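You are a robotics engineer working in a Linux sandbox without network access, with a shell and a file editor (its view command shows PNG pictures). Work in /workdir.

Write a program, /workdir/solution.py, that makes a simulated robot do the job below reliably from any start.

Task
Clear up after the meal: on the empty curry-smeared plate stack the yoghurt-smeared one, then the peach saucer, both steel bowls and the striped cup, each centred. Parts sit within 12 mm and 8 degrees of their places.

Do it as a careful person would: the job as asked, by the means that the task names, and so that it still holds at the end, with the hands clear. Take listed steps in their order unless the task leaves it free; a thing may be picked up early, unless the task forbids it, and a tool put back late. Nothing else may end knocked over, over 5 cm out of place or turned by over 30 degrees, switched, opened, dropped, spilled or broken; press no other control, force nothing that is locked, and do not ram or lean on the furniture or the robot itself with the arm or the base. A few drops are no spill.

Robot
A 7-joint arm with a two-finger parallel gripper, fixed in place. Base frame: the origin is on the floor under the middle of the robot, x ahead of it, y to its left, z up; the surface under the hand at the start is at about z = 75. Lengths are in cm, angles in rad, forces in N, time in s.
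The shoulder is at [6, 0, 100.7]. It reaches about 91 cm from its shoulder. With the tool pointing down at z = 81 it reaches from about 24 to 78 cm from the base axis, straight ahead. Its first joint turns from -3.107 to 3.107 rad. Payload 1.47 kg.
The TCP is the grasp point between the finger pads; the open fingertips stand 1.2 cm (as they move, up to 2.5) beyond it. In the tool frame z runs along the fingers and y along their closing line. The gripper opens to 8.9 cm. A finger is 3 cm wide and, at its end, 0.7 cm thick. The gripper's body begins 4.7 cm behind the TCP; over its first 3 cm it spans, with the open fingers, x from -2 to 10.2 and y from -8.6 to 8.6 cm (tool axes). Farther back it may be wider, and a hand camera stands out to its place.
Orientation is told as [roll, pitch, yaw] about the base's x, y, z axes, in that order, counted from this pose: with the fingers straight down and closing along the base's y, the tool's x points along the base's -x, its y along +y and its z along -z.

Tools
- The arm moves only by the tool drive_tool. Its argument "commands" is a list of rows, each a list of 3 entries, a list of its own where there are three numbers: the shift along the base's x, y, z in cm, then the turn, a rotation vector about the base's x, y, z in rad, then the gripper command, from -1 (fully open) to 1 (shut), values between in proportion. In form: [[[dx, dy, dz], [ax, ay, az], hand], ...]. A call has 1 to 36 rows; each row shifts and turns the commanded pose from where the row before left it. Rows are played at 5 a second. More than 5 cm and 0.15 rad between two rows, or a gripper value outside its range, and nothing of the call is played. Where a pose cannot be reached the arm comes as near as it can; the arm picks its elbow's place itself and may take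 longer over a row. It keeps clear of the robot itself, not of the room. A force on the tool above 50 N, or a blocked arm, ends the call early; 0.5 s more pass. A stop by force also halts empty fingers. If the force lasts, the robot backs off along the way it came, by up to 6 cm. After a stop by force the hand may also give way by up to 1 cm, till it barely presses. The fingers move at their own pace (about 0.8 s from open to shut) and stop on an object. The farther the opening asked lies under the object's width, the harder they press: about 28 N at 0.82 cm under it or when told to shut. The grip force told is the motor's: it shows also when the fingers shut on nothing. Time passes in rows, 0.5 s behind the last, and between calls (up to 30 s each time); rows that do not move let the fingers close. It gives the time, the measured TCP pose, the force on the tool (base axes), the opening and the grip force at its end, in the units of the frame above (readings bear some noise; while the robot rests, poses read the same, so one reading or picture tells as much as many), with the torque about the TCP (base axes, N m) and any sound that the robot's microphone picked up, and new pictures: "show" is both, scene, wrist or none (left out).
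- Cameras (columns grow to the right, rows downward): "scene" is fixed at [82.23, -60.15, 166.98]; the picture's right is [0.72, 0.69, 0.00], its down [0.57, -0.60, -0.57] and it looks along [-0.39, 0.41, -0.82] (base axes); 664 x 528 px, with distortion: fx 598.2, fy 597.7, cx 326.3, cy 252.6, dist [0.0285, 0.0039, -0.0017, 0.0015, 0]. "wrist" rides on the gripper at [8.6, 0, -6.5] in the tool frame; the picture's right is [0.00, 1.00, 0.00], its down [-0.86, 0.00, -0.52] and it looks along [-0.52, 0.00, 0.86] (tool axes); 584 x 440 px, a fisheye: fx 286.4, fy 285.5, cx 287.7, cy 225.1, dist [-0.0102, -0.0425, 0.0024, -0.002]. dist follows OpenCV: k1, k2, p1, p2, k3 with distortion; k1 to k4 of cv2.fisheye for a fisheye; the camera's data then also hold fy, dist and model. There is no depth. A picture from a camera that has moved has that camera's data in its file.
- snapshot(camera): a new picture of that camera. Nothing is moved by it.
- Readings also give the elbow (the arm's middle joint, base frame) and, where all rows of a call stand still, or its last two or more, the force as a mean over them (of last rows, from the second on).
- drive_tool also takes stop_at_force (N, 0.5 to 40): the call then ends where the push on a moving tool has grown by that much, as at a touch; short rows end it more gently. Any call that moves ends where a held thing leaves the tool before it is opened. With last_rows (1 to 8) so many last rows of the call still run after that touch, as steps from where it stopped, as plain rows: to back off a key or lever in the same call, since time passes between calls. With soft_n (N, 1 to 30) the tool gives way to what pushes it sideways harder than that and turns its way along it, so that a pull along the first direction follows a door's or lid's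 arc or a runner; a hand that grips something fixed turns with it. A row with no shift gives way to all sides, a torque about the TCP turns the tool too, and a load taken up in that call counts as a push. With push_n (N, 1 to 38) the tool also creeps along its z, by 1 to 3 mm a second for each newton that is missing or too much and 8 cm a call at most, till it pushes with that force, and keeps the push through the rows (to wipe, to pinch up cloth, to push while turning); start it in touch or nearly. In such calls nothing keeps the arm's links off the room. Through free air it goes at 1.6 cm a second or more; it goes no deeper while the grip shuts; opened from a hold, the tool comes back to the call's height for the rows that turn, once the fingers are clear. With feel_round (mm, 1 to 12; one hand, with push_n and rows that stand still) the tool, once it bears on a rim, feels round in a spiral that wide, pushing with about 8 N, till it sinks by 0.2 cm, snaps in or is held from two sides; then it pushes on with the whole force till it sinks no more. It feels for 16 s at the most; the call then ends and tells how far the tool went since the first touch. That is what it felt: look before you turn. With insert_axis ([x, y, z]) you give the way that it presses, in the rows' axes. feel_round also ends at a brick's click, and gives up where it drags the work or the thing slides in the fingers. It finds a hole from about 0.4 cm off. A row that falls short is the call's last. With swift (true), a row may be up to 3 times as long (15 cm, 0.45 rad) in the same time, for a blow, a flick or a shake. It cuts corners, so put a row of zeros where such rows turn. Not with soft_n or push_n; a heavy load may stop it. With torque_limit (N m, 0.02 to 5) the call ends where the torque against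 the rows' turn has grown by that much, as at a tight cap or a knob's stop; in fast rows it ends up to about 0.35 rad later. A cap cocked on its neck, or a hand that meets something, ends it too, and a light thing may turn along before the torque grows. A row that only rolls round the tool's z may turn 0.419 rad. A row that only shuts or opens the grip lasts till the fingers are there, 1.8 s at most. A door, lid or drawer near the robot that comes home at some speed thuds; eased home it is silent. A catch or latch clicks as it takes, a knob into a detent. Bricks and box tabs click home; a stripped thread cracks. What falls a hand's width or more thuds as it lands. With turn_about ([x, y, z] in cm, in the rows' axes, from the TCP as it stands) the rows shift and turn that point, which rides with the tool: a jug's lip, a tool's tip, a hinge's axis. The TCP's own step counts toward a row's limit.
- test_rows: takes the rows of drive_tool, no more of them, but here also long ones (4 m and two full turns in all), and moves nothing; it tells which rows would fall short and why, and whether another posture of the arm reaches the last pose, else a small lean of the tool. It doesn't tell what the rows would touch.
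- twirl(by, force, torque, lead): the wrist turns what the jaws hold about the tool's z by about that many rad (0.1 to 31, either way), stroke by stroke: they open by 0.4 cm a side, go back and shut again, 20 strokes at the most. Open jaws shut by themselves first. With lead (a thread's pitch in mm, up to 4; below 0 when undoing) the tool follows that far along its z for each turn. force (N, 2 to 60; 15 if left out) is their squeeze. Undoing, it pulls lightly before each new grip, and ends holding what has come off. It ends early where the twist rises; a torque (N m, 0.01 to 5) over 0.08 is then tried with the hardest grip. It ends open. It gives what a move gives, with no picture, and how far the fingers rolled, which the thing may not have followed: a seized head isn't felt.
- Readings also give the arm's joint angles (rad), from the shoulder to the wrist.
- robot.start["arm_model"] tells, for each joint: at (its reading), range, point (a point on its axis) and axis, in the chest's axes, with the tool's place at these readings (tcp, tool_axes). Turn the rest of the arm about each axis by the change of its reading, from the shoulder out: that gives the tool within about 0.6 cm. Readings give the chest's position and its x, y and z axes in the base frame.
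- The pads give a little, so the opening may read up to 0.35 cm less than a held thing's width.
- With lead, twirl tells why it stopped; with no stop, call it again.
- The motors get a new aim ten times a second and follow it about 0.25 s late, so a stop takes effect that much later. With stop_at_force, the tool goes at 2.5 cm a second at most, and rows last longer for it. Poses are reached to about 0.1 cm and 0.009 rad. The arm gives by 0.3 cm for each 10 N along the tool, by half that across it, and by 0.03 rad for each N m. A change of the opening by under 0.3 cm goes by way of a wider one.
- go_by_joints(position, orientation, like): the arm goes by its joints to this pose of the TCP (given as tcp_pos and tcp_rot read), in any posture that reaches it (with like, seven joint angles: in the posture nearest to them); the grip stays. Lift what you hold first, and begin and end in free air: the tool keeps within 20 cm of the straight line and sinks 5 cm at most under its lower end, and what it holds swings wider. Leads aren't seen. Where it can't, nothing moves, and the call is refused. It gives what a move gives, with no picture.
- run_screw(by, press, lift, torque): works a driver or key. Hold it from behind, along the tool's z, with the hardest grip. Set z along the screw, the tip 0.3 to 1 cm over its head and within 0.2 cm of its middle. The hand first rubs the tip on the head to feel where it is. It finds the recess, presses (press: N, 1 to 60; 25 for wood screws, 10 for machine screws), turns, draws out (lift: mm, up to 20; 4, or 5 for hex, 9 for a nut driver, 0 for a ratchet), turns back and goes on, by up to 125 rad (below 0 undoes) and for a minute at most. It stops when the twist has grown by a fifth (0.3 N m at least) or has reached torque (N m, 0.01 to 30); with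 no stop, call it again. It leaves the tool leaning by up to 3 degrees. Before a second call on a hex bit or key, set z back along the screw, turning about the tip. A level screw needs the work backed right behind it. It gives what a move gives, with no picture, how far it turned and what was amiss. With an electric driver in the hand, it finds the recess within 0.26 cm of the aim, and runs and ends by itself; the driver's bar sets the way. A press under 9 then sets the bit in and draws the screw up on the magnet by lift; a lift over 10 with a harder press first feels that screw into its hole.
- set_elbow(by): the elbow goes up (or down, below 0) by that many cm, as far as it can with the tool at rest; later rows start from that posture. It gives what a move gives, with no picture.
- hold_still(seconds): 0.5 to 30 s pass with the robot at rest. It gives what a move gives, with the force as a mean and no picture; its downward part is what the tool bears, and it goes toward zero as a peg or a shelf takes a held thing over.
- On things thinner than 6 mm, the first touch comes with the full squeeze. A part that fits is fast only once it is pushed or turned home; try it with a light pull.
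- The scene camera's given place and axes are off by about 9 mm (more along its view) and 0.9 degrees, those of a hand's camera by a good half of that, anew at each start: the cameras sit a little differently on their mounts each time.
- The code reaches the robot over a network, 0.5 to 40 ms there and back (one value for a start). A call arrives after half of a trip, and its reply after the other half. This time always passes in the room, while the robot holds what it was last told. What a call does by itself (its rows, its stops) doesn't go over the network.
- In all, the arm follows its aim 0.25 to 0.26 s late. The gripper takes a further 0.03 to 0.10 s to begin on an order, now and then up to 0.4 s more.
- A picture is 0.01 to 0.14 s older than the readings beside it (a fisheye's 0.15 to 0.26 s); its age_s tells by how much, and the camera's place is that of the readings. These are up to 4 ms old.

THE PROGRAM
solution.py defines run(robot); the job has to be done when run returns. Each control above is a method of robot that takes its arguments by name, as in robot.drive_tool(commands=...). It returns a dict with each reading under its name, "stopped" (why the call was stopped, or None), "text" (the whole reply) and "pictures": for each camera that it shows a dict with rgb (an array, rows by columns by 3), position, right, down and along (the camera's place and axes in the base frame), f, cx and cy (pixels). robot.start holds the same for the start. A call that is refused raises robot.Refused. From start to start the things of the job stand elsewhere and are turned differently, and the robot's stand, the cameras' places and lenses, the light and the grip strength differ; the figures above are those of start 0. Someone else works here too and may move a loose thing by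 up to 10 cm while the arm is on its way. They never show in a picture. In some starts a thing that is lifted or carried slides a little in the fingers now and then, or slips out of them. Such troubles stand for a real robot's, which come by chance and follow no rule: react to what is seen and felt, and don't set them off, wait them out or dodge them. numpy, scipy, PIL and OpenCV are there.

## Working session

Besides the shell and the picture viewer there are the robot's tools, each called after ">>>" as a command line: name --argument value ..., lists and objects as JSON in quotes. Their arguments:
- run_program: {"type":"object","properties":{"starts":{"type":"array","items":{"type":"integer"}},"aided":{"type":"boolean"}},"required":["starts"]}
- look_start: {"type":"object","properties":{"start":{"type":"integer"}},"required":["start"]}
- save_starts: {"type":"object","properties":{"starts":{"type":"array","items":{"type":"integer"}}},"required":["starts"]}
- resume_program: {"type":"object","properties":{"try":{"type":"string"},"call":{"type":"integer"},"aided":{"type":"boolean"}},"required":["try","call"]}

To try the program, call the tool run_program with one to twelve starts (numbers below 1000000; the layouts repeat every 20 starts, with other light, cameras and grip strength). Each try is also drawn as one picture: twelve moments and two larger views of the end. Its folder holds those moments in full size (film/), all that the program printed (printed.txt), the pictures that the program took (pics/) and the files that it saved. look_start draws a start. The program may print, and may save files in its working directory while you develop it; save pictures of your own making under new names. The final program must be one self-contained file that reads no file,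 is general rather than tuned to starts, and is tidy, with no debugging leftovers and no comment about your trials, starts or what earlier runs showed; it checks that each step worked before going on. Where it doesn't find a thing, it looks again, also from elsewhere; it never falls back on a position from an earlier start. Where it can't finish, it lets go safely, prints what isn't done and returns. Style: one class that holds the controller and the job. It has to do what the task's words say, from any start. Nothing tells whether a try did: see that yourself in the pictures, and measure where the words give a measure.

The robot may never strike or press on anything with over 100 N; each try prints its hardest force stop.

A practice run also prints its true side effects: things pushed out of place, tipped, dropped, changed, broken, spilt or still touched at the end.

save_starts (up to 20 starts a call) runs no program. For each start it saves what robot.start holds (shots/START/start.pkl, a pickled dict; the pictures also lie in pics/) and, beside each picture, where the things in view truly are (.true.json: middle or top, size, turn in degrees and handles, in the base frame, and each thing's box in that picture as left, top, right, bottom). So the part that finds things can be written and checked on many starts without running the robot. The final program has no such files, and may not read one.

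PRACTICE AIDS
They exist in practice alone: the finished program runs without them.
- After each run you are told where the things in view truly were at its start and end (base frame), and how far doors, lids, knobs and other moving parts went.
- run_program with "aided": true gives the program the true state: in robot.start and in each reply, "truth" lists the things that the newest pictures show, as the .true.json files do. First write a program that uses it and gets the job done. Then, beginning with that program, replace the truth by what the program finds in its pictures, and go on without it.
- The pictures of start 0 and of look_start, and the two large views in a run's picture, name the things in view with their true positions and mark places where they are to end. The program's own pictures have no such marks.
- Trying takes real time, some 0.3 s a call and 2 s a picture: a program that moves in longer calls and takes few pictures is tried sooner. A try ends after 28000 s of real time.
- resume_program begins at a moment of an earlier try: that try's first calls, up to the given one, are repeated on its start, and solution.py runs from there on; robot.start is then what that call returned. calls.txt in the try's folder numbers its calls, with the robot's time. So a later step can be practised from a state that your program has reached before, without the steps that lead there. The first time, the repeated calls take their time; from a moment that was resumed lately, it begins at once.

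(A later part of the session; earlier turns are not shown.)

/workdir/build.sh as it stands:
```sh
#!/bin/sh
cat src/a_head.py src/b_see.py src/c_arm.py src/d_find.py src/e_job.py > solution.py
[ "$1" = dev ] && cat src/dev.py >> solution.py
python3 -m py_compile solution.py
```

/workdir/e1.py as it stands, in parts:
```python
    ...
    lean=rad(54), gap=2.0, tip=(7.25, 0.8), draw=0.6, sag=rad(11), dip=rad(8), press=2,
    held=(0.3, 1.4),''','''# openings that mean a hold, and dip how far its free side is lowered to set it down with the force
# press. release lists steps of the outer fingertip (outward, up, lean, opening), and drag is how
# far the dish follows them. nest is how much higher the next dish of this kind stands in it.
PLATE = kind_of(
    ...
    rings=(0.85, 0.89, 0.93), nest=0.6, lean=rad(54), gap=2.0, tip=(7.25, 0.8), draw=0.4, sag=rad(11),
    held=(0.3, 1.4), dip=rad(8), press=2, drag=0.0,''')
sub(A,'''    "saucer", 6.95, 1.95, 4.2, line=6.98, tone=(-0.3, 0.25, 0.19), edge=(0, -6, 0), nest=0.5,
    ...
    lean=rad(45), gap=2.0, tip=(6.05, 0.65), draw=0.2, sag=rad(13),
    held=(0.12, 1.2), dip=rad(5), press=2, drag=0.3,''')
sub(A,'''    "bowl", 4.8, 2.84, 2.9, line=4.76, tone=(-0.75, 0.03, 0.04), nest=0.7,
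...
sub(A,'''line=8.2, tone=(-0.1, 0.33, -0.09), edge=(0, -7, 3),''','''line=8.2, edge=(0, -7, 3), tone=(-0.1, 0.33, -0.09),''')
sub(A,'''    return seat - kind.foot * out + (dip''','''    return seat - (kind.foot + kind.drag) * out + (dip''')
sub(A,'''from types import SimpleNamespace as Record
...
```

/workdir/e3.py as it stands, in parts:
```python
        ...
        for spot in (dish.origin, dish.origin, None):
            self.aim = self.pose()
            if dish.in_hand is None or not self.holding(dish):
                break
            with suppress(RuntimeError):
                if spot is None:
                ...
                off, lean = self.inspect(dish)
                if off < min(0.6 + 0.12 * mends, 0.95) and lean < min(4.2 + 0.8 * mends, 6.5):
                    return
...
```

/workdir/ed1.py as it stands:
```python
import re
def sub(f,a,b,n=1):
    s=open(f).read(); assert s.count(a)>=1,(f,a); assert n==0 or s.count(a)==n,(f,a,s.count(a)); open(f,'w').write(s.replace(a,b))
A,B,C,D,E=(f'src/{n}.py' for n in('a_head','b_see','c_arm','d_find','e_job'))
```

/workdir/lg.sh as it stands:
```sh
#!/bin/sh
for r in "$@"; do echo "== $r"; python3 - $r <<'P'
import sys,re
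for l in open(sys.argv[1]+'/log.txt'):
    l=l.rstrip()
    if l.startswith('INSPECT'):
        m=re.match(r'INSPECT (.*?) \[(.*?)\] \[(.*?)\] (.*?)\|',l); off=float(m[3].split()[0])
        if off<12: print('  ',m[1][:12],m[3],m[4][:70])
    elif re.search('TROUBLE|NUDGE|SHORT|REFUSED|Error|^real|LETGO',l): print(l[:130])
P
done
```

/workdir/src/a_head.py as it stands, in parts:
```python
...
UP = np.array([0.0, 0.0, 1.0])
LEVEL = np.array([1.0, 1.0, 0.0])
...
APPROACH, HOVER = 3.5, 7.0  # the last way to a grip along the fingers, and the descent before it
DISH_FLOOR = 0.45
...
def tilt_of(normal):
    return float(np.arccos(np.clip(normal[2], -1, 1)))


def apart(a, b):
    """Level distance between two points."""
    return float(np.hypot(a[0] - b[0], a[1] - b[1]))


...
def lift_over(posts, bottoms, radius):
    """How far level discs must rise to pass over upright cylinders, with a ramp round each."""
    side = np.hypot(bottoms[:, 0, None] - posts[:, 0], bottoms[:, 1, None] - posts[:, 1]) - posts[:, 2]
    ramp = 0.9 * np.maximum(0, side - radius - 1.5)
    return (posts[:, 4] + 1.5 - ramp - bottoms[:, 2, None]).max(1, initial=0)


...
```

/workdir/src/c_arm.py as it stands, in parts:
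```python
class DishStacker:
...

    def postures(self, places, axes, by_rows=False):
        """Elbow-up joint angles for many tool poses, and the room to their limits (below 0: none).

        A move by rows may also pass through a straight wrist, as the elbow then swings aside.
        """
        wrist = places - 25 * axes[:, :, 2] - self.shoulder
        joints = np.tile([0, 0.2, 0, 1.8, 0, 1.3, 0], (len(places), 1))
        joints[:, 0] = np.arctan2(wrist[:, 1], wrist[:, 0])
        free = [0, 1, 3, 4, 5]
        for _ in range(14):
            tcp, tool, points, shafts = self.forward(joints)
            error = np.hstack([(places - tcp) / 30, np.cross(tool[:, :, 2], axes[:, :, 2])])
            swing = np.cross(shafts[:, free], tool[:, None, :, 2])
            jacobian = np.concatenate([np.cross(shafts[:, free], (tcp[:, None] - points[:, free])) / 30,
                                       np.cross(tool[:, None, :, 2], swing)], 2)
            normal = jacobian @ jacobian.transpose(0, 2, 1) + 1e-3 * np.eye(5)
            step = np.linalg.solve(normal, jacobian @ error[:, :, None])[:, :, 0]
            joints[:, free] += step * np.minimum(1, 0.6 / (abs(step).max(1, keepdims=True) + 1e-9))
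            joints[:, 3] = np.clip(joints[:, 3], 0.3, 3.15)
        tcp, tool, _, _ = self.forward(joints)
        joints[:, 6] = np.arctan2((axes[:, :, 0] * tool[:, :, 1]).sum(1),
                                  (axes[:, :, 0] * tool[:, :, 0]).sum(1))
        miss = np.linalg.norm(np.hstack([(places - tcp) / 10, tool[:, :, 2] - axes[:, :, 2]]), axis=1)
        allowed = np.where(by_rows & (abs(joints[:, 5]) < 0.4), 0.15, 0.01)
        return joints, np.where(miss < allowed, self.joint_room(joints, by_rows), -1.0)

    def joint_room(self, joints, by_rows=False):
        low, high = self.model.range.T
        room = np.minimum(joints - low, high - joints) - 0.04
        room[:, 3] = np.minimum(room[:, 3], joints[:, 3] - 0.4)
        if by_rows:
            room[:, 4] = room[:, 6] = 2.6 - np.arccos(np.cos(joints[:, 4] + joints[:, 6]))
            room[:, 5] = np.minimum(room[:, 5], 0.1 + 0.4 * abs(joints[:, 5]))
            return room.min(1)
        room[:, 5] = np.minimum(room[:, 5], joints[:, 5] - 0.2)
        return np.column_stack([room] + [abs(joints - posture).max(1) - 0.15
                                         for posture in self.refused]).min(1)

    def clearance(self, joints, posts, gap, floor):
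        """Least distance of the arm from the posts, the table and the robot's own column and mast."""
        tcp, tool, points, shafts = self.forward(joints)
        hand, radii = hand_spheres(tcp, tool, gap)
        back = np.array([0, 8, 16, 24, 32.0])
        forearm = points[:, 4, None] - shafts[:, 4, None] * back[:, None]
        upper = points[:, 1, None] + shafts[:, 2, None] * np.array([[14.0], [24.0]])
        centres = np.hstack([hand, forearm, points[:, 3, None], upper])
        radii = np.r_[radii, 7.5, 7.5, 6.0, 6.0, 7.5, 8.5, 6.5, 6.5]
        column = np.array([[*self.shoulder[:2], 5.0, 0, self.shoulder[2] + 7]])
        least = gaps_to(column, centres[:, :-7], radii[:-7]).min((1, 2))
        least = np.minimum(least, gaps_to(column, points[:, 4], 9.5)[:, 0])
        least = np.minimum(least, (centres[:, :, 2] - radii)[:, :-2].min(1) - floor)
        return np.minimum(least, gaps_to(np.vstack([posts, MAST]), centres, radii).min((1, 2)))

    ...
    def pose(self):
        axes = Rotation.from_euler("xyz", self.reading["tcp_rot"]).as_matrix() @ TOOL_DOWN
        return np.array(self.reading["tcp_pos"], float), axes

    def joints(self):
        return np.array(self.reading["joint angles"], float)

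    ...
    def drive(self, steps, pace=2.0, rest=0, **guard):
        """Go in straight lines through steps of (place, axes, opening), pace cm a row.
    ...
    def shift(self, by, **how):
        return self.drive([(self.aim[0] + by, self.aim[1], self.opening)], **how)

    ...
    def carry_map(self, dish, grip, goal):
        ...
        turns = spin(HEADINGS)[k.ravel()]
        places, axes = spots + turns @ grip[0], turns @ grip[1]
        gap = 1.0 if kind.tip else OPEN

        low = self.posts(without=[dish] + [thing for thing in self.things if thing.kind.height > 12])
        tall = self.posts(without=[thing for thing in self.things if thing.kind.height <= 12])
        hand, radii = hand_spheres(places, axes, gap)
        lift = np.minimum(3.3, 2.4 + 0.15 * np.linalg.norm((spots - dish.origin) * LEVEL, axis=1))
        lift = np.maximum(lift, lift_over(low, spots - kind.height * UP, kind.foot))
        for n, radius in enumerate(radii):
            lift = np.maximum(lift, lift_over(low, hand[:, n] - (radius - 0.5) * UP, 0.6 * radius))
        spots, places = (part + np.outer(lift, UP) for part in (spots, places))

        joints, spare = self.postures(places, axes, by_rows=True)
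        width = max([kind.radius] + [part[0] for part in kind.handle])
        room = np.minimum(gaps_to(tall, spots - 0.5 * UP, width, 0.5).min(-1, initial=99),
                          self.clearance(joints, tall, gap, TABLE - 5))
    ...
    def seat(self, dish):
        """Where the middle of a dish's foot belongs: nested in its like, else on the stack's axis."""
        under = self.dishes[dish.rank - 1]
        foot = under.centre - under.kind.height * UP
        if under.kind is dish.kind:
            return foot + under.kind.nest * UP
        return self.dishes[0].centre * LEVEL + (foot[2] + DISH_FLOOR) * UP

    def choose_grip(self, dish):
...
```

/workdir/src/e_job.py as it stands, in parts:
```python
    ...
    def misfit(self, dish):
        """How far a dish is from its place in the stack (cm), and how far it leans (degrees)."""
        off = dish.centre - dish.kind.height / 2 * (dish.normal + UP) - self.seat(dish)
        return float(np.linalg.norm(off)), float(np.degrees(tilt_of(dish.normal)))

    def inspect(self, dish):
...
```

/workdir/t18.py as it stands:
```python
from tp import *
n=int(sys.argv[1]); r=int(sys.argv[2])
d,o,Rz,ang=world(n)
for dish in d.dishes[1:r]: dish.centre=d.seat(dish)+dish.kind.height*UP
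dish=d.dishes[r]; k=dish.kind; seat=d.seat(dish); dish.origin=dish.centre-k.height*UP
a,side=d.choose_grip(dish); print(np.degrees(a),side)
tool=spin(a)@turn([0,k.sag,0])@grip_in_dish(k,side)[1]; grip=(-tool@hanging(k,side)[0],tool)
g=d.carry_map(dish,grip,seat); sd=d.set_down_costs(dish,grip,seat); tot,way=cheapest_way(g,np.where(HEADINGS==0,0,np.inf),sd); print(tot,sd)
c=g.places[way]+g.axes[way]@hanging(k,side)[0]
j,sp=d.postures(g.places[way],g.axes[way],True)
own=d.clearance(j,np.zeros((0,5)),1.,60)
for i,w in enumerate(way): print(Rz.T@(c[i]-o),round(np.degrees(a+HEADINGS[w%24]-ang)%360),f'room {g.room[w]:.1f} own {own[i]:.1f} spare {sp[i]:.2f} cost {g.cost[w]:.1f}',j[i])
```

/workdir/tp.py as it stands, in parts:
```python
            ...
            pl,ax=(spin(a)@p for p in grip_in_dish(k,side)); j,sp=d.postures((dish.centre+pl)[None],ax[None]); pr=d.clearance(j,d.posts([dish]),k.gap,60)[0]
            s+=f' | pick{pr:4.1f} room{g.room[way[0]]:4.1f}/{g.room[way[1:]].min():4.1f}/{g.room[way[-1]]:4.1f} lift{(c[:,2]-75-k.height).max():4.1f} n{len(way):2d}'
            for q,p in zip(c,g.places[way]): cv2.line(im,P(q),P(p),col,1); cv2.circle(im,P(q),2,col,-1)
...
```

```bash
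cd /workdir && for n in 36 21 32; do echo == $n; grep -B1 'HAND' runs/012_start$n/log.txt | grep ' \. ' | cut -c5-12,30-140; done; python3 t18.py 16 3 | cut -c1-120 | tail -22
```

```text
== 36
 drive t.18 -21.06  80.3 ] 0.77 [0.0, 0.3, -2.7] q [-0.09  0.13  0.01  2.78 -1.3   1.19  1.33]   
 drive t.76 -21.29  81.15] 0.77 [0.9, -0.4, -2.8] q [-0.05  0.49  0.02  2.17 -1.18  1.3   1.09]   
 drive t.68 -21.55  82.8 ] 0.77 [-0.7, 0.1, -2.6] q [-0.12  0.36  0.02  2.22 -1.12  1.18  0.98]   
 drive t5.8  -37.12  80.5 ] 0.46 [-0.5, 0.1, -0.6] q [-0.28  0.64 -0.15  1.86 -1.44  0.82  0.78]   
 drive t5.52 -22.27  82.71] 0.46 [0.2, -0.2, -1.2] q [-0.09  0.35 -0.03  2.23 -1.12  1.14  0.97]   
 drive t5.34 -22.89  82.74] 0.46 [0.4, -0.5, -0.9] q [-0.13  0.31 -0.04  2.25 -1.09  1.06  0.91]   
 drive t3.01 -53.39  80.68] 0.58 [-0.1, -1.0, 0.3] q [-1.81  0.38 -0.03  2.12  0.95  0.58 -0.28]   
 drive t6.55 -34.69  86.44] 0.58 [-0.4, -0.3, -1.1] q [-1.84 -0.24  0.03  2.67  0.74  0.84 -0.51]   
 drive t8.07 -26.54  83.29] 0.58 [-0.9, -0.4, 0.0] q [-1.34 -0.33  0.44  2.87  1.38  0.46 -0.3 ]   
 drive t2.08 -24.94  83.35] 0.58 [0.1, 0.6, -0.3] q [-2.9  -0.38  2.59  2.15  2.51 -0.47  0.04]   
 drive t3.11 -30.75  80.64] 0.59 [-0.7, -0.7, -0.7] q [-1.85  0.05 -0.03  2.53 -0.73  0.82  0.79]   
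 drive t0.44 -26.06  86.63] 0.59 [0.8, 0.5, -0.1] q [-1.38 -0.3   0.28  2.67 -0.35  1.13  0.92]   
 drive t2.79 -25.26  82.03] 0.56 [0.1, -0.3, -1.6] q [-1.05  0.11  0.53  2.4  -0.61  0.99  0.97]   
 drive t7.96 -27.42  84.67] 0.56 [-0.3, 0.0, -0.5] q [-0.87  0.56  0.58  1.75 -0.69  1.38  1.03]   
 drive t8.84 -28.2   83.08] 7.24 [0.4, -0.3, -1.9] q [-1.6  -0.28 -0.09  2.77  0.44  0.85 -2.28]   
 drive t1.33 -23.27  85.3 ] 7.24 [-0.1, -0.6, -0.5] q [-1.21 -0.33  0.33  2.77  0.84  0.67 -1.83]   
 drive t3.5  -29.85  87.52] 7.24 [0.4, -0.1, -1.7] q [-1.17  0.05  0.4   2.35  0.61  0.6  -1.53]   
== 21
 drive t41 -9.07 80.28] 0.77 [0.6, 0.6, -2.2] q [ 0.36  0.29 -0.03  2.53 -1.12  1.25  1.24]   
 drive t56  4.31 81.76] 0.69 [0.4, 0.0, -2.6] q [ 0.47  0.61  0.05  1.9  -0.92  1.47  1.04]   
 drive t33  3.78 82.64] 0.69 [0.0, 0.3, -2.1] q [ 0.42  0.52  0.06  1.96 -0.89  1.4   0.99]   
 drive t.67  1.31 80.29] 0.45 [1.0, 0.1, -1.6] q [ 0.39  1.12 -0.13  1.02 -0.82  1.47  0.61]   
 drive t.49  3.   82.7 ] 0.45 [0.3, -0.1, -1.6] q [ 0.5   0.51 -0.05  1.98 -0.86  1.35  0.97]   
 drive t.43  2.51 82.76] 0.45 [0.1, 0.0, -0.8] q [ 0.45  0.45 -0.04  2.02 -0.83  1.26  0.92]   
 drive t7.27 -53.06  80.63] 0.61 [0.7, -0.4, -0.7] q [-1.11  0.54  0.    1.9   0.88  0.5  -0.02]   
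 drive t8.9  -36.15  84.71] 0.55 [0.4, 0.0, -0.5] q [-1.2   0.05  0.    2.41  0.77  0.78 -0.48]   
 drive t5.7  -15.    83.72] 0.55 [0.6, -0.2, 0.2] q [-0.93 -0.29  0.26  2.81  0.99  0.68 -0.42]   
 drive t.98 -1.14 83.85] 0.55 [0.6, -0.5, 0.0] q [-0.57  0.5   1.06  2.32  1.77 -0.94  0.69]   
 drive t3.   -51.39  80.69] 0.61 [0.0, -0.2, -0.7] q [-1.76  0.62 -0.03  1.66  0.41  1.27 -0.95]   
 drive t7.54 -43.99  81.55] 0.61 [0.1, 0.6, -1.5] q [-1.46  0.37  0.17  2.07  0.57  0.89 -0.67]   
 drive t2.16 -20.6   82.2 ] 0.61 [-0.7, 0.6, 0.0] q [-1.19 -0.28  0.39  2.85  1.19  0.58 -0.53]   
 drive t.97 -1.31 84.54] 0.61 [0.6, 0.2, -0.1] q [-1.31 -0.61  1.56  2.65  0.47  0.3   2.21]   
 drive t6.14 -27.69  83.11] 7.24 [-1.0, 1.2, -1.6] q [-0.95 -0.18  0.01  2.68  0.01  0.65 -2.  ]   
 drive t.69 -9.73 85.78] 7.24 [0.5, -0.1, -0.9] q [-0.61 -0.24  0.33  2.63  0.13  0.74 -1.96]   
 drive t.34 -4.62 87.26] 7.24 [-0.2, 1.0, -1.1] q [-0.53  0.09  0.43  2.24 -0.04  0.82 -1.65]   
== 32
 drive t87 -5.17 80.35] 0.59 [0.5, 0.5, -2.4] q [ 0.44  0.38 -0.04  2.37 -1.03  1.3   1.19]   
 drive t14  7.66 81.35] 0.59 [0.0, 0.4, -2.2] q [ 0.56  0.8   0.    1.63 -0.9   1.6   0.98]   
 drive t06  7.32 82.74] 0.59 [-0.5, -0.6, -2.4] q [ 0.5   0.67  0.03  1.72 -0.86  1.5   0.95]   
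 drive t.45  2.73 80.44] 0.48 [0.4, 0.5, -1.3] q [ 0.39  1.06 -0.11  1.14 -0.98  1.26  0.54]   
 drive t.06  6.51 82.48] 0.48 [-0.2, -0.1, -1.2] q [ 0.56  0.46 -0.05  2.05 -0.99  1.22  0.91]   
 drive t.24  5.99 82.56] 0.48 [0.7, 0.0, -0.7] q [ 0.52  0.42 -0.05  2.08 -0.97  1.15  0.87]   
 drive t7.63 -58.48  80.6 ] 0.6 [-0.2, -0.1, -0.5] q [-1.    0.78  0.04  1.56  0.55  0.38 -2.5 ]   
 drive t1.92 -41.35  81.63] 0.6 [0.6, 0.5, -0.6] q [-1.95  0.28  0.89  2.43  0.69  0.23 -3.08]   
 drive t8.92 -14.48  82.74] 0.6 [0.7, -0.3, -1.0] q [-1.51 -0.98  1.57  2.75  1.06  0.57 -1.13]   
 drive t.68  3.93 83.18] 0.6 [0.2, 0.1, -1.0] q [-0.65  0.49  1.02  2.12 -1.07  1.16  0.73]   
 drive t3.38 -40.43  80.63] 0.62 [-0.3, -0.3, 0.2] q [-1.19  0.05 -0.07  2.57 -1.09  0.52  0.5 ]   
 drive t0.26 -29.18  85.16] 0.62 [-0.2, -0.9, -0.4] q [-0.97 -0.26  0.03  2.83 -1.03  0.18 -0.21]   
 drive t.14 -8.05 81.66] 0.62 [0.9, -0.1, 0.6] q [-0.62 -0.17  0.57  2.76 -0.86  0.52  0.45]   
 drive t.68  4.21 84.52] 0.62 [0.2, 0.4, 0.5] q [-0.42  0.31  0.75  2.16 -0.92  1.    0.67]   
 drive t8.75 -23.34  83.09] 7.28 [0.4, 0.0, -0.6] q [-0.73 -0.24 -0.07  2.73 -0.02  0.65 -1.83]   
 drive t.87 -5.92 85.38] 7.28 [-0.6, -0.5, -2.6] q [-0.32 -0.15  0.16  2.56  0.04  0.72 -2.02]   
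 drive t.95 -0.99 87.4 ] 7.28 [-0.2, 0.4, -0.7] q [-0.23  0.19  0.21  2.1  -0.04  0.87 -1.83]   
[55.01 -5.86 80.54] 225 room 5.7 own 15.7 spare 0.33 cost 1.0 [-1.88  0.34  0.    2.18  0.94  0.58 -0.32]
[51.96 -4.77 80.95] 240 room 4.8 own 15.5 spare 0.40 cost 1.2 [-1.94  0.33  0.    2.15  0.81  0.75 -0.47]
[48.91 -3.68 81.14] 255 room 4.6 own 15.5 spare 0.46 cost 1.2 [-1.96  0.34  0.    2.11  0.69  0.89 -0.62]
[45.86 -2.59 81.14] 255 room 4.9 own 14.8 spare 0.45 cost 1.2 [-1.96  0.26  0.    2.23  0.71  0.86 -0.65]
[42.81 -1.5  81.14] 255 room 5.8 own 14.1 spare 0.44 cost 1.2 [-1.96  0.17  0.    2.35  0.73  0.84 -0.68]
[41.46  0.65 81.14] 255 room 5.2 own 13.7 spare 0.42 cost 1.2 [-1.92  0.12  0.    2.43  0.76  0.81 -0.68]
[40.1   2.81 82.65] 255 room 4.1 own 12.9 spare 0.42 cost 2.7 [-1.88  0.02  0.    2.5   0.76  0.81 -0.63]
[37.06  3.9  85.44] 255 room 3.8 own 10.8 spare 0.45 cost 9.2 [-1.88 -0.15  0.    2.6   0.71  0.87 -0.57]
[35.7   6.05 86.24] 255 room 2.9 own 9.6 spare 0.45 cost 13.5 [-1.83 -0.24  0.    2.66  0.72  0.87 -0.52]
[34.35  8.21 86.24] 255 room 2.7 own 8.3 spare 0.39 cost 14.4 [-1.77 -0.31  0.    2.73  0.73  0.84 -0.47]
[32.99 10.36 86.2 ] 255 room 3.2 own 6.9 spare 0.33 cost 12.7 [-1.7  -0.38  0.    2.79  0.75  0.81 -0.42]
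[31.64 12.52 85.1 ] 255 room 4.3 own 6.0 spare 0.26 cost 9.2 [-1.62 -0.41  0.    2.86  0.8   0.75 -0.4 ]
[31.97 15.74 83.74] 255 room 3.4 own 6.3 spare 0.26 cost 6.5 [-1.47 -0.35  0.    2.86  0.91  0.64 -0.38]
[30.62 17.89 82.23] 255 room 3.1 own 6.0 spare 0.22 cost 5.8 [-1.35 -0.33  0.    2.9   1.02  0.55 -0.4 ]
[29.26 20.05 81.14] 240 room 3.1 own 3.1 spare 0.11 cost 8.3 [-1.03 -0.38  0.    3.01  1.38  0.25 -0.25]
[27.91 22.2  81.14] 225 room 4.1 own 6.2 spare 0.12 cost 6.7 [-0.72 -0.29  0.    2.88  2.25 -0.04 -0.62]
[26.55 24.36 81.9 ] 210 room 3.7 own 3.7 spare 0.11 cost 7.8 [-1.08 -0.37  0.    2.99 -1.73 -0.02 -3.01]
[26.89 27.58 82.46] 195 room 5.0 own 5.4 spare 0.20 cost 5.5 [-0.72 -0.32  0.    2.92 -1.24  0.3  -2.96]
[27.23 30.8  82.46] 195 room 6.3 own 7.9 spare 0.23 cost 4.5 [-0.64 -0.22  0.    2.82 -1.23  0.34 -2.91]
[27.57 34.02 82.46] 195 room 7.5 own 10.1 spare 0.25 cost 4.1 [-0.58 -0.12  0.    2.72 -1.19  0.37 -2.88]
[27.91 37.24 82.46] 195 room 8.2 own 12.1 spare 0.26 cost 3.7 [-0.53 -0.03  0.    2.62 -1.15  0.4  -2.88]
[29.6  38.3  82.46] 195 room 7.2 own 13.0 spare 0.25 cost 3.9 [-0.56  0.02  0.    2.56 -1.15  0.38 -2.91]
```

```bash
cd /workdir && cp -r src bak/src_012 && cat > e5.py <<'EOF'
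from ed1 import *
sub(C,'''    def postures(self, places, axes, by_rows=False):
        """Elbow-up joint angles for many tool poses, and the room to their limits (below 0: none).

        A move by rows may also pass through a straight wrist, as the elbow then swings aside.
        """
''','''    def postures(self, places, axes, by_rows=False):
        """Elbow-up joint angles for many tool poses, and the room to their limits (below 0: none)."""
''')
sub(C,'''        allowed = np.where(by_rows & (abs(joints[:, 5]) < 0.4), 0.15, 0.01)
        return joints, np.where(miss < allowed, self.joint_room(joints, by_rows), -1.0)
''','''        return joints, np.where(miss < 0.01, self.joint_room(joints, by_rows), -1.0)
''')
s=open(C).read(); a=s.index('    def joint_room'); b=s.index('    def clearance')
s=s[:a]+'''    def joint_room(self, joints, by_rows=False):
        """The least room to a joint's limit, a stretched elbow, a straight wrist or a refused posture.

        A move by rows needs more, as the robot picks its own posture there.
        """
        low, high = self.model.range.T
        room = np.minimum(joints - low, high - joints) - 0.04
        room[:, 3] = np.minimum(room[:, 3], joints[:, 3] - 0.4)
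        room[:, 5] = np.minimum(room[:, 5], joints[:, 5] - 0.2)
        if by_rows:
            room[:, 5:] -= [0.1, 0.3]
        return np.column_stack([room] + [abs(joints - posture).max(1) - 0.15
                                         for posture in self.refused]).min(1)

'''+s[b:]
open(C,'w').write(s)
sub(C,'''lift_over(low, spots - kind.height * UP, kind.foot))''','''lift_over(low, spots - (kind.height + 0.1 * kind.radius) * UP, kind.foot))''')
sub(A,'held=(0.3, 1.4)','held=(0.12, 1.4)')
EOF
python3 e5.py && sh build.sh && sed -i 's/lift{(c\[:,2\]-75-k.height).max():4.1f} n{len(way):2d}/j6 {d.postures(g.places[way],g.axes[way])[0][:,5].min():.2f} n{len(way):2d}/; s/pick{pr:4.1f} room/{pr:4.1f} r/' tp.py && python3 tp.py 2>&1 | cut -c1-250
```

```text
 0 a -45 |  5.1 r-1.0/ 0.8/ 2.7 j6 1.22 n11 |  2.6 r 6.4/ 4.8/ 5.0 j6 1.26 n 9 |  2.7 r 5.0/ 3.8/ 7.2 j6 0.69 n35 |  8.4 r 8.4/ 3.4/ 7.2 j6 0.66 n26 |  6.9 r 6.8/ 4.1/ 4.9 j6 0.65 n15 20
 1 a -45 |  5.1 r-1.0/ 0.8/ 2.7 j6 1.19 n11 |  4.6 r 7.3/ 3.9/ 5.0 j6 1.38 n 9 |  3.8 r 3.8/ 3.5/ 7.2 j6 0.50 n35 |  9.1 r 8.4/ 2.9/ 7.2 j6 0.65 n26 |  6.8 r 6.7/ 3.6/ 4.7 j6 0.65 n15 20
 2 a   0 |  2.6 r-1.0/ 0.8/ 2.7 j6 1.47 n11 |  0.1 r 7.1/ 3.6/ 3.6 j6 1.47 n 8 |  2.7 r 5.4/ 3.1/ 5.6 j6 0.55 n37 |  8.7 r 8.4/ 3.3/ 6.5 j6 0.76 n26 |  4.7 r 4.7/ 3.7/ 6.1 j6 1.00 n15 20
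 3 a   0 |  2.6 r-1.0/ 0.8/ 2.7 j6 1.42 n12 |  3.1 r 7.4/ 3.0/ 3.0 j6 1.53 n 8 |  2.7 r 3.5/ 3.4/ 7.2 j6 0.78 n34 |  7.1 r 8.4/ 3.1/ 7.2 j6 0.84 n26 |  6.7 r 5.8/ 3.1/ 6.1 j6 0.99 n21 20
 4 a   0 |  2.6 r-1.0/ 0.8/ 2.7 j6 1.41 n12 |  3.3 r 7.2/ 3.0/ 3.0 j6 1.53 n 8 |  2.7 r 5.4/ 3.5/ 7.2 j6 0.62 n37 |  5.3 r 8.4/ 3.2/ 7.2 j6 0.84 n25 |  4.0 r 4.0/ 3.2/ 6.1 j6 0.98 n15 20
 5 a -45 |  4.0 r-1.0/ 0.8/ 2.7 j6 1.12 n11 |  1.5 r 7.9/ 3.5/ 5.0 j6 0.83 n 9 |  2.7 r 3.8/ 3.8/ 7.2 j6 0.83 n36 |  5.5 r 8.4/ 4.2/ 7.2 j6 0.64 n25 |  6.9 r 6.9/ 4.1/ 4.9 j6 0.66 n15 19
 6 a -45 |  5.1 r-1.0/ 0.8/ 2.7 j6 1.19 n11 |  4.1 r 6.6/ 3.4/ 5.0 j6 1.38 n 9 |  2.7 r 6.4/ 3.8/ 7.2 j6 0.60 n36 |  5.9 r 8.4/ 3.1/ 7.2 j6 0.60 n25 |  6.8 r 6.7/ 4.1/ 4.9 j6 0.65 n15 19
 7 a   0 |  2.6 r-1.0/ 0.8/ 2.7 j6 1.47 n11 |  1.1 r 7.0/ 3.6/ 3.6 j6 0.98 n 9 |  4.0 r 2.6/ 2.9/ 5.6 j6 0.51 n34 |  8.4 r 8.4/ 3.5/ 7.2 j6 0.77 n26 |  6.2 r 6.1/ 3.7/ 6.1 j6 0.94 n15 18
 8 a   0 |  2.6 r-1.0/ 0.8/ 2.7 j6 1.42 n12 |  4.9 r 7.3/ 3.0/ 3.0 j6 1.53 n 9 |  2.7 r 4.1/ 3.4/ 7.2 j6 0.43 n37 |  9.0 r 8.4/ 3.7/ 7.2 j6 0.84 n27 |  6.7 r 5.9/ 3.0/ 6.1 j6 0.99 n21 19
 9 a   0 |  2.6 r-1.0/ 0.8/ 2.7 j6 1.47 n11 |  3.2 r 7.3/ 3.6/ 3.6 j6 1.45 n10 |  2.7 r 3.7/ 4.0/ 5.6 j6 0.72 n36 |  6.4 r 8.4/ 3.6/ 7.2 j6 0.88 n25 |  6.2 r 6.1/ 3.7/ 6.1 j6 0.94 n15 20
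10 a   0 |  2.6 r-1.0/ 0.8/ 2.7 j6 1.47 n11 |  2.3 r 7.3/ 3.3/ 3.6 j6 1.46 n 9 |  2.9 r 2.8/ 3.4/ 5.6 j6 0.51 n35 |  5.4 r 8.4/ 3.2/ 7.2 j6 0.90 n25 |  6.2 r 6.1/ 3.7/ 6.1 j6 0.94 n15 19
11 a -45 |  4.0 r-1.0/ 0.8/ 2.7 j6 1.15 n11 |  2.9 r 7.3/ 3.5/ 5.0 j6 1.32 n 9 |  2.7 r 4.7/ 3.3/ 7.2 j6 0.82 n34 |  7.4 r 8.4/ 3.2/ 7.2 j6 0.82 n25 |  6.9 r 6.8/ 3.7/ 4.7 j6 0.65 n15 18
12 a -45 |  5.1 r-1.0/ 0.8/ 2.7 j6 1.22 n11 |  3.2 r 7.3/ 5.0/ 5.0 j6 1.26 n10 |  2.7 r 5.0/ 2.0/ 4.5 j6 0.51 n35 |  8.9 r 8.4/ 3.6/ 7.2 j6 0.61 n26 |  7.8 r 7.2/ 3.7/ 4.7 j6 0.65 n15 19
13 a -45 |  5.1 r-1.0/ 0.8/ 2.7 j6 1.18 n11 |  0.4 r 5.7/ 5.0/ 5.0 j6 1.22 n 8 |  3.8 r 4.9/ 3.8/ 7.2 j6 0.49 n35 |  7.5 r 8.4/ 3.7/ 7.2 j6 0.57 n26 |  6.9 r 6.8/ 3.6/ 4.7 j6 0.66 n15 20
14 a   0 |  2.6 r-1.0/ 0.8/ 2.7 j6 1.42 n12 |  4.3 r 7.3/ 3.0/ 3.0 j6 1.53 n 9 |  2.7 r 3.4/ 3.9/ 6.2 j6 0.78 n34 |  8.3 r 8.4/ 3.2/ 7.2 j6 0.84 n26 |  6.7 r 5.9/ 3.1/ 6.1 j6 0.99 n21 20
15 a -45 |  5.1 r-1.0/ 0.8/ 2.7 j6 1.25 n11 |  4.8 r 7.3/ 3.7/ 5.0 j6 1.42 n 9 |  4.0 r 2.1/ 3.3/ 7.2 j6 0.65 n33 |  7.7 r 8.4/ 3.2/ 7.2 j6 0.90 n26 |  6.3 r 6.5/ 3.6/ 6.1 j6 0.84 n15 20
16 a -90 |  5.1 r-1.0/ 0.8/ 2.7 j6 1.30 n11 |  1.2 r 7.2/ 3.6/ 5.0 j6 0.90 n 9 |  2.9 r 4.7/ 3.7/ 7.2 j6 0.57 n33 |  7.4 r 8.4/ 3.4/ 7.2 j6 0.82 n25 |  6.6 r 6.9/ 3.8/ 6.1 j6 0.85 n15 20
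17 a -45 |  5.1 r-1.0/ 0.8/ 2.7 j6 1.27 n11 |  3.1 r 7.1/ 5.0/ 5.0 j6 1.32 n10 |  2.7 r 4.6/ 3.6/ 7.2 j6 0.84 n33 |  7.9 r 8.4/ 3.5/ 7.2 j6 0.83 n26 |  6.0 r 5.9/ 3.7/ 5.1 j6 0.80 n15 21
18 a   0 |  2.6 r-1.0/ 0.8/ 2.7 j6 1.47 n11 | -0.2 r 6.9/ 3.6/ 3.6 j6 1.49 n 8 |  2.7 r 4.7/ 2.6/ 5.6 j6 0.72 n34 |  6.2 r 8.4/ 3.3/ 6.5 j6 0.79 n25 |  5.2 r 5.2/ 3.8/ 6.1 j6 0.94 n15 22
19 a -45 |  5.1 r-1.0/ 0.8/ 2.7 j6 1.19 n11 |  4.2 r 6.8/ 3.5/ 5.0 j6 1.38 n 9 |  2.7 r 6.3/ 3.7/ 7.2 j6 0.81 n35 |  8.5 r 8.4/ 3.1/ 7.2 j6 0.65 n26 |  6.8 r 6.7/ 4.1/ 4.9 j6 0.65 n15 23
```

View /workdir/v/s.png

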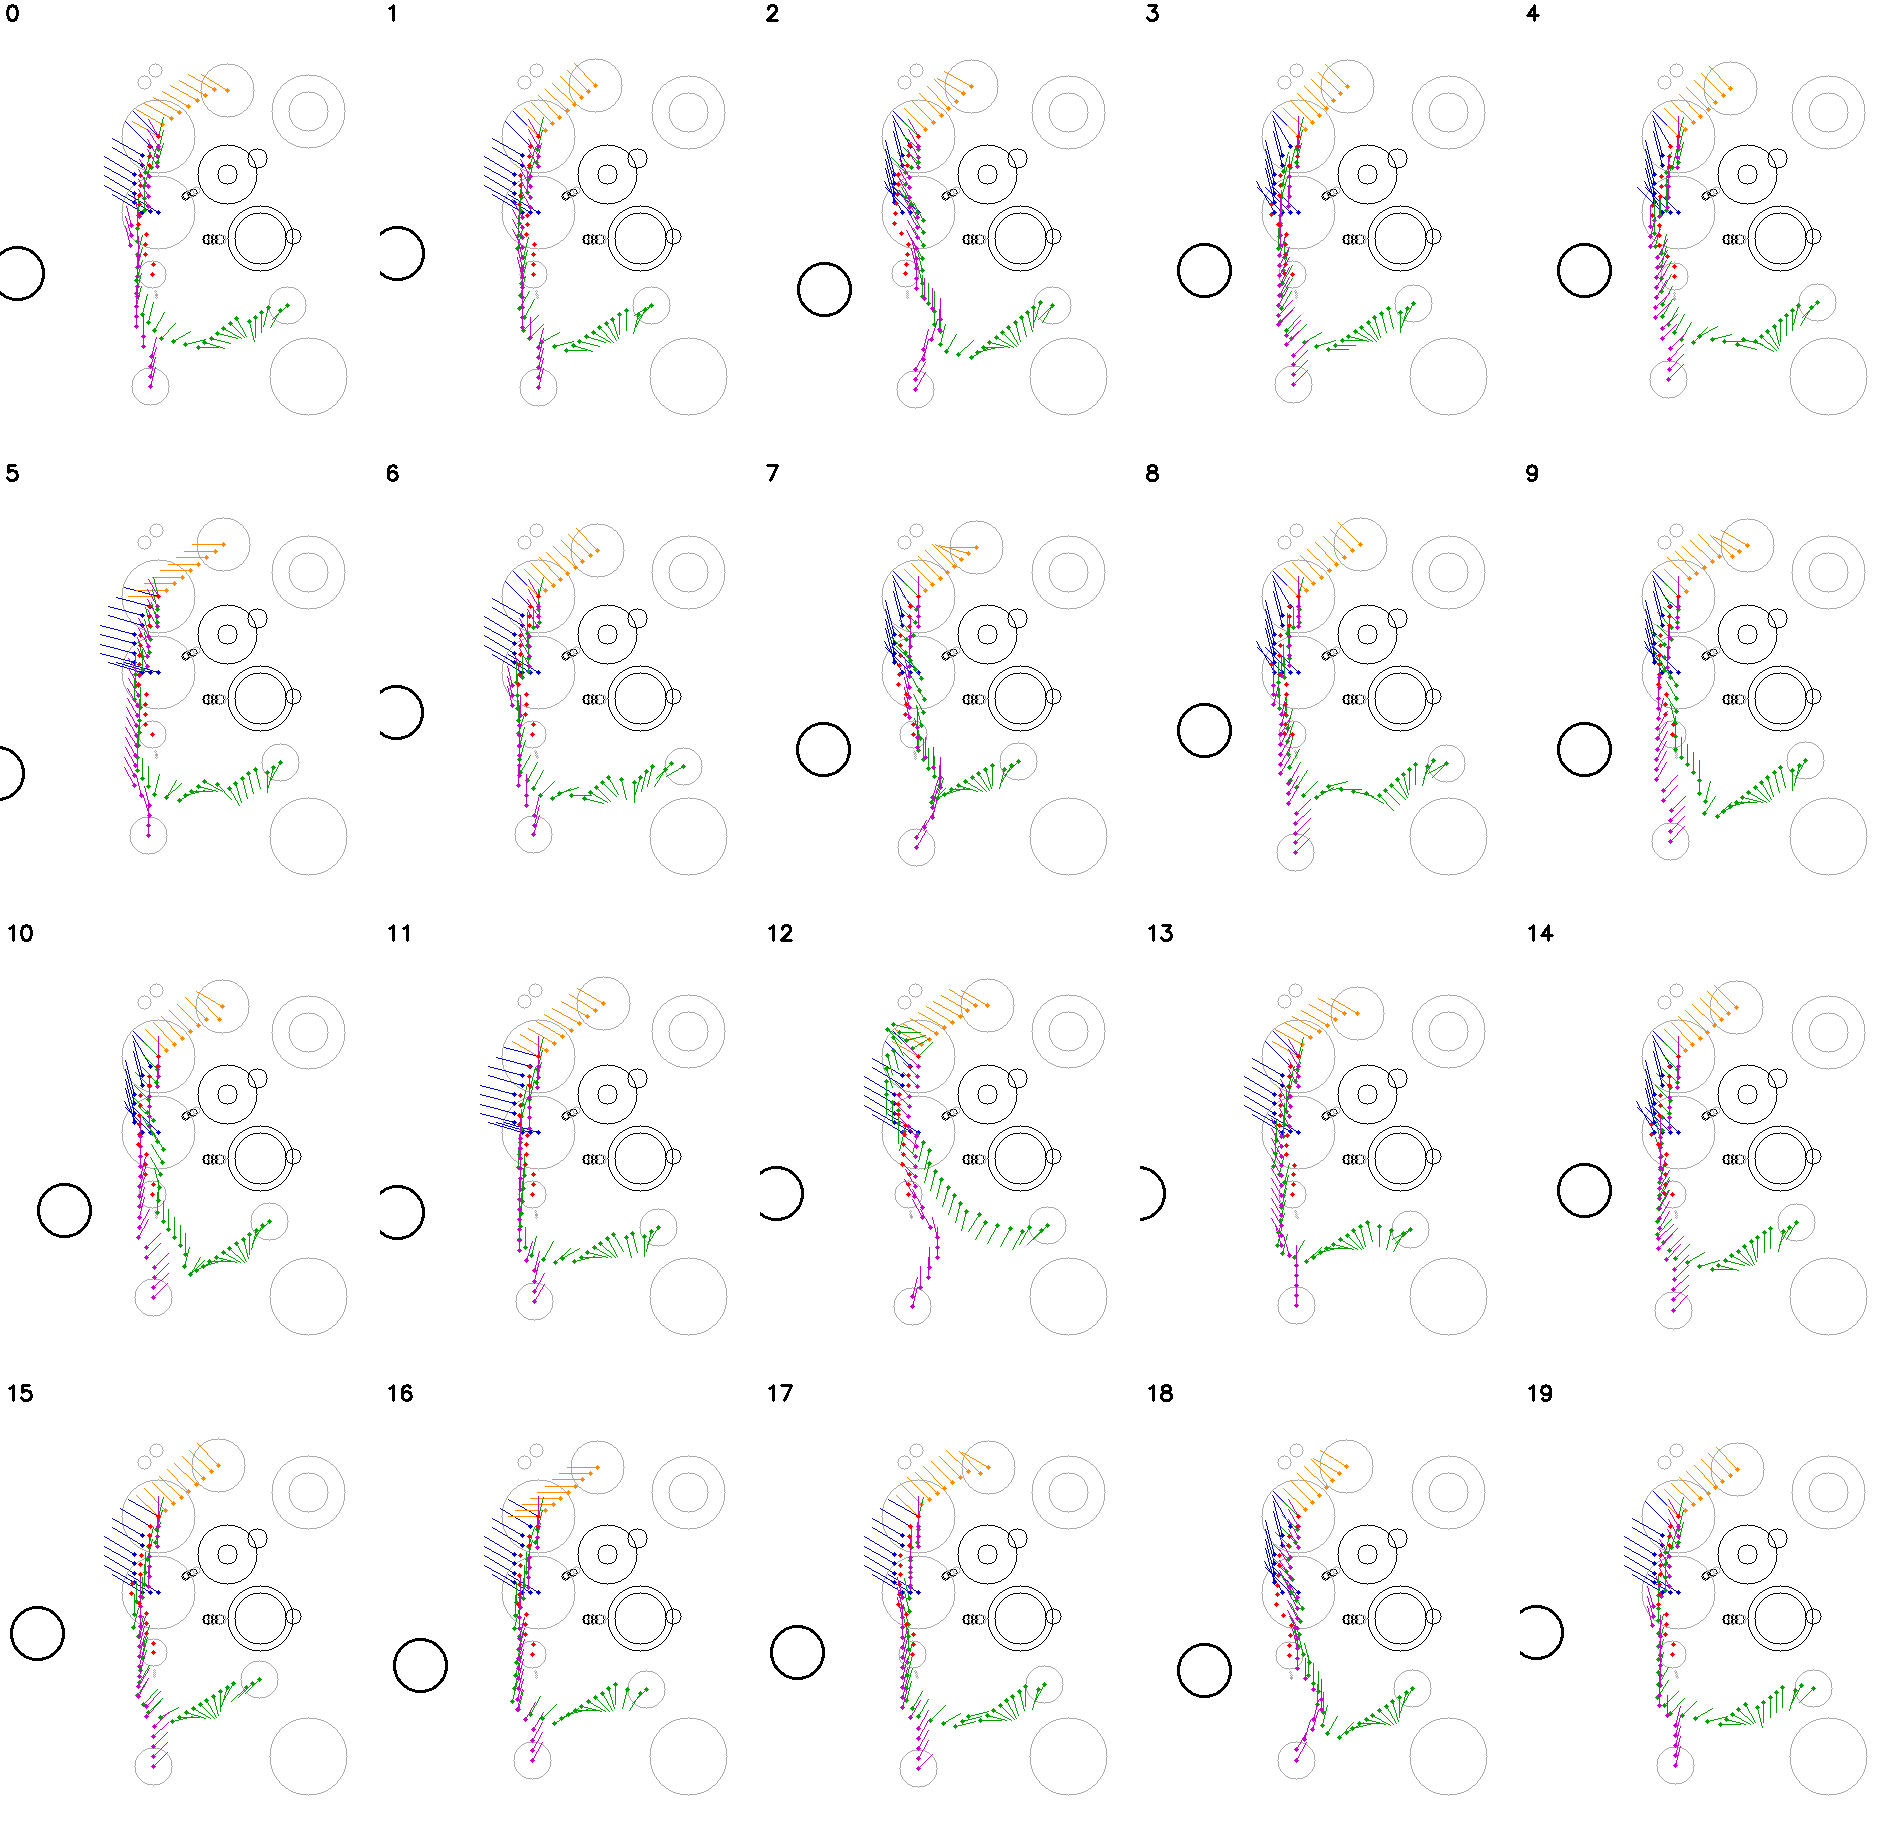

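```bash
cd /workdir && cat > e6.py <<'EOF'
from ed1 import *
sub(A,''' with the force
# press. release lists steps of the outer fingertip (outward, up, lean, opening), and drag is how
# far the dish follows them. nest is how much higher the next dish of this kind stands in it.''',''' with the force
# press. release lists steps of the outer fingertip (outward, up, lean, opening). nest is how much
# higher the next dish of this kind stands in it.''')
sub(A,' drag=0.0,',''); sub(A,' drag=0.3,',''); sub(A,'(kind.foot + kind.drag) * out','kind.foot * out')
sub(C,'''        """Where the middle of a dish's foot belongs: nested in its like, else on the stack's axis."""
        under = self.dishes[dish.rank - 1]
        foot = under.centre - under.kind.height * UP
        if under.kind is dish.kind:
            return foot + under.kind.nest * UP
        return self.dishes[0].centre * LEVEL + (foot[2] + DISH_FLOOR) * UP
''','''        """Where the middle of a dish's foot belongs: between the stack's axis and the dish under it."""
        under = self.dishes[dish.rank - 1]
        step = under.kind.nest if under.kind is dish.kind else DISH_FLOOR
        middle = (self.dishes[0].centre + under.centre) / 2
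        return middle * LEVEL + (under.centre[2] - under.kind.height + step) * UP
''')
sub(E,'''        """How far a dish is from its place in the stack (cm), and how far it leans (degrees)."""
        off = dish.centre - dish.kind.height / 2 * (dish.normal + UP) - self.seat(dish)
        return float(np.linalg.norm(off)), float(np.degrees(tilt_of(dish.normal)))
''','''        """How far a dish is off the stack's axis or the dish under it (cm), and its lean (degrees)."""
        foot = dish.centre - dish.kind.height / 2 * (dish.normal + UP)
        aside = max(apart(foot, self.dishes[rank].centre) for rank in (0, dish.rank - 1))
        return np.hypot(aside, foot[2] - self.seat(dish)[2]), np.degrees(tilt_of(dish.normal))
''')
sub(E,'off < min(0.6 + 0.12 * mends, 0.95)','off < min(0.7 + 0.08 * mends, 0.95)')
sub(E,'''        self.aim = self.pose()
        self.shift(HOVER * UP, pace=1.0)
''','''        self.aim = self.pose()
        self.drive([(self.aim[0] + 0.3 * UP, axes, 1.2)], rest=2)
        self.shift(HOVER * UP, pace=1.0)
''')
EOF
python3 e6.py && sh build.sh dev
```

```text
(no output)
```

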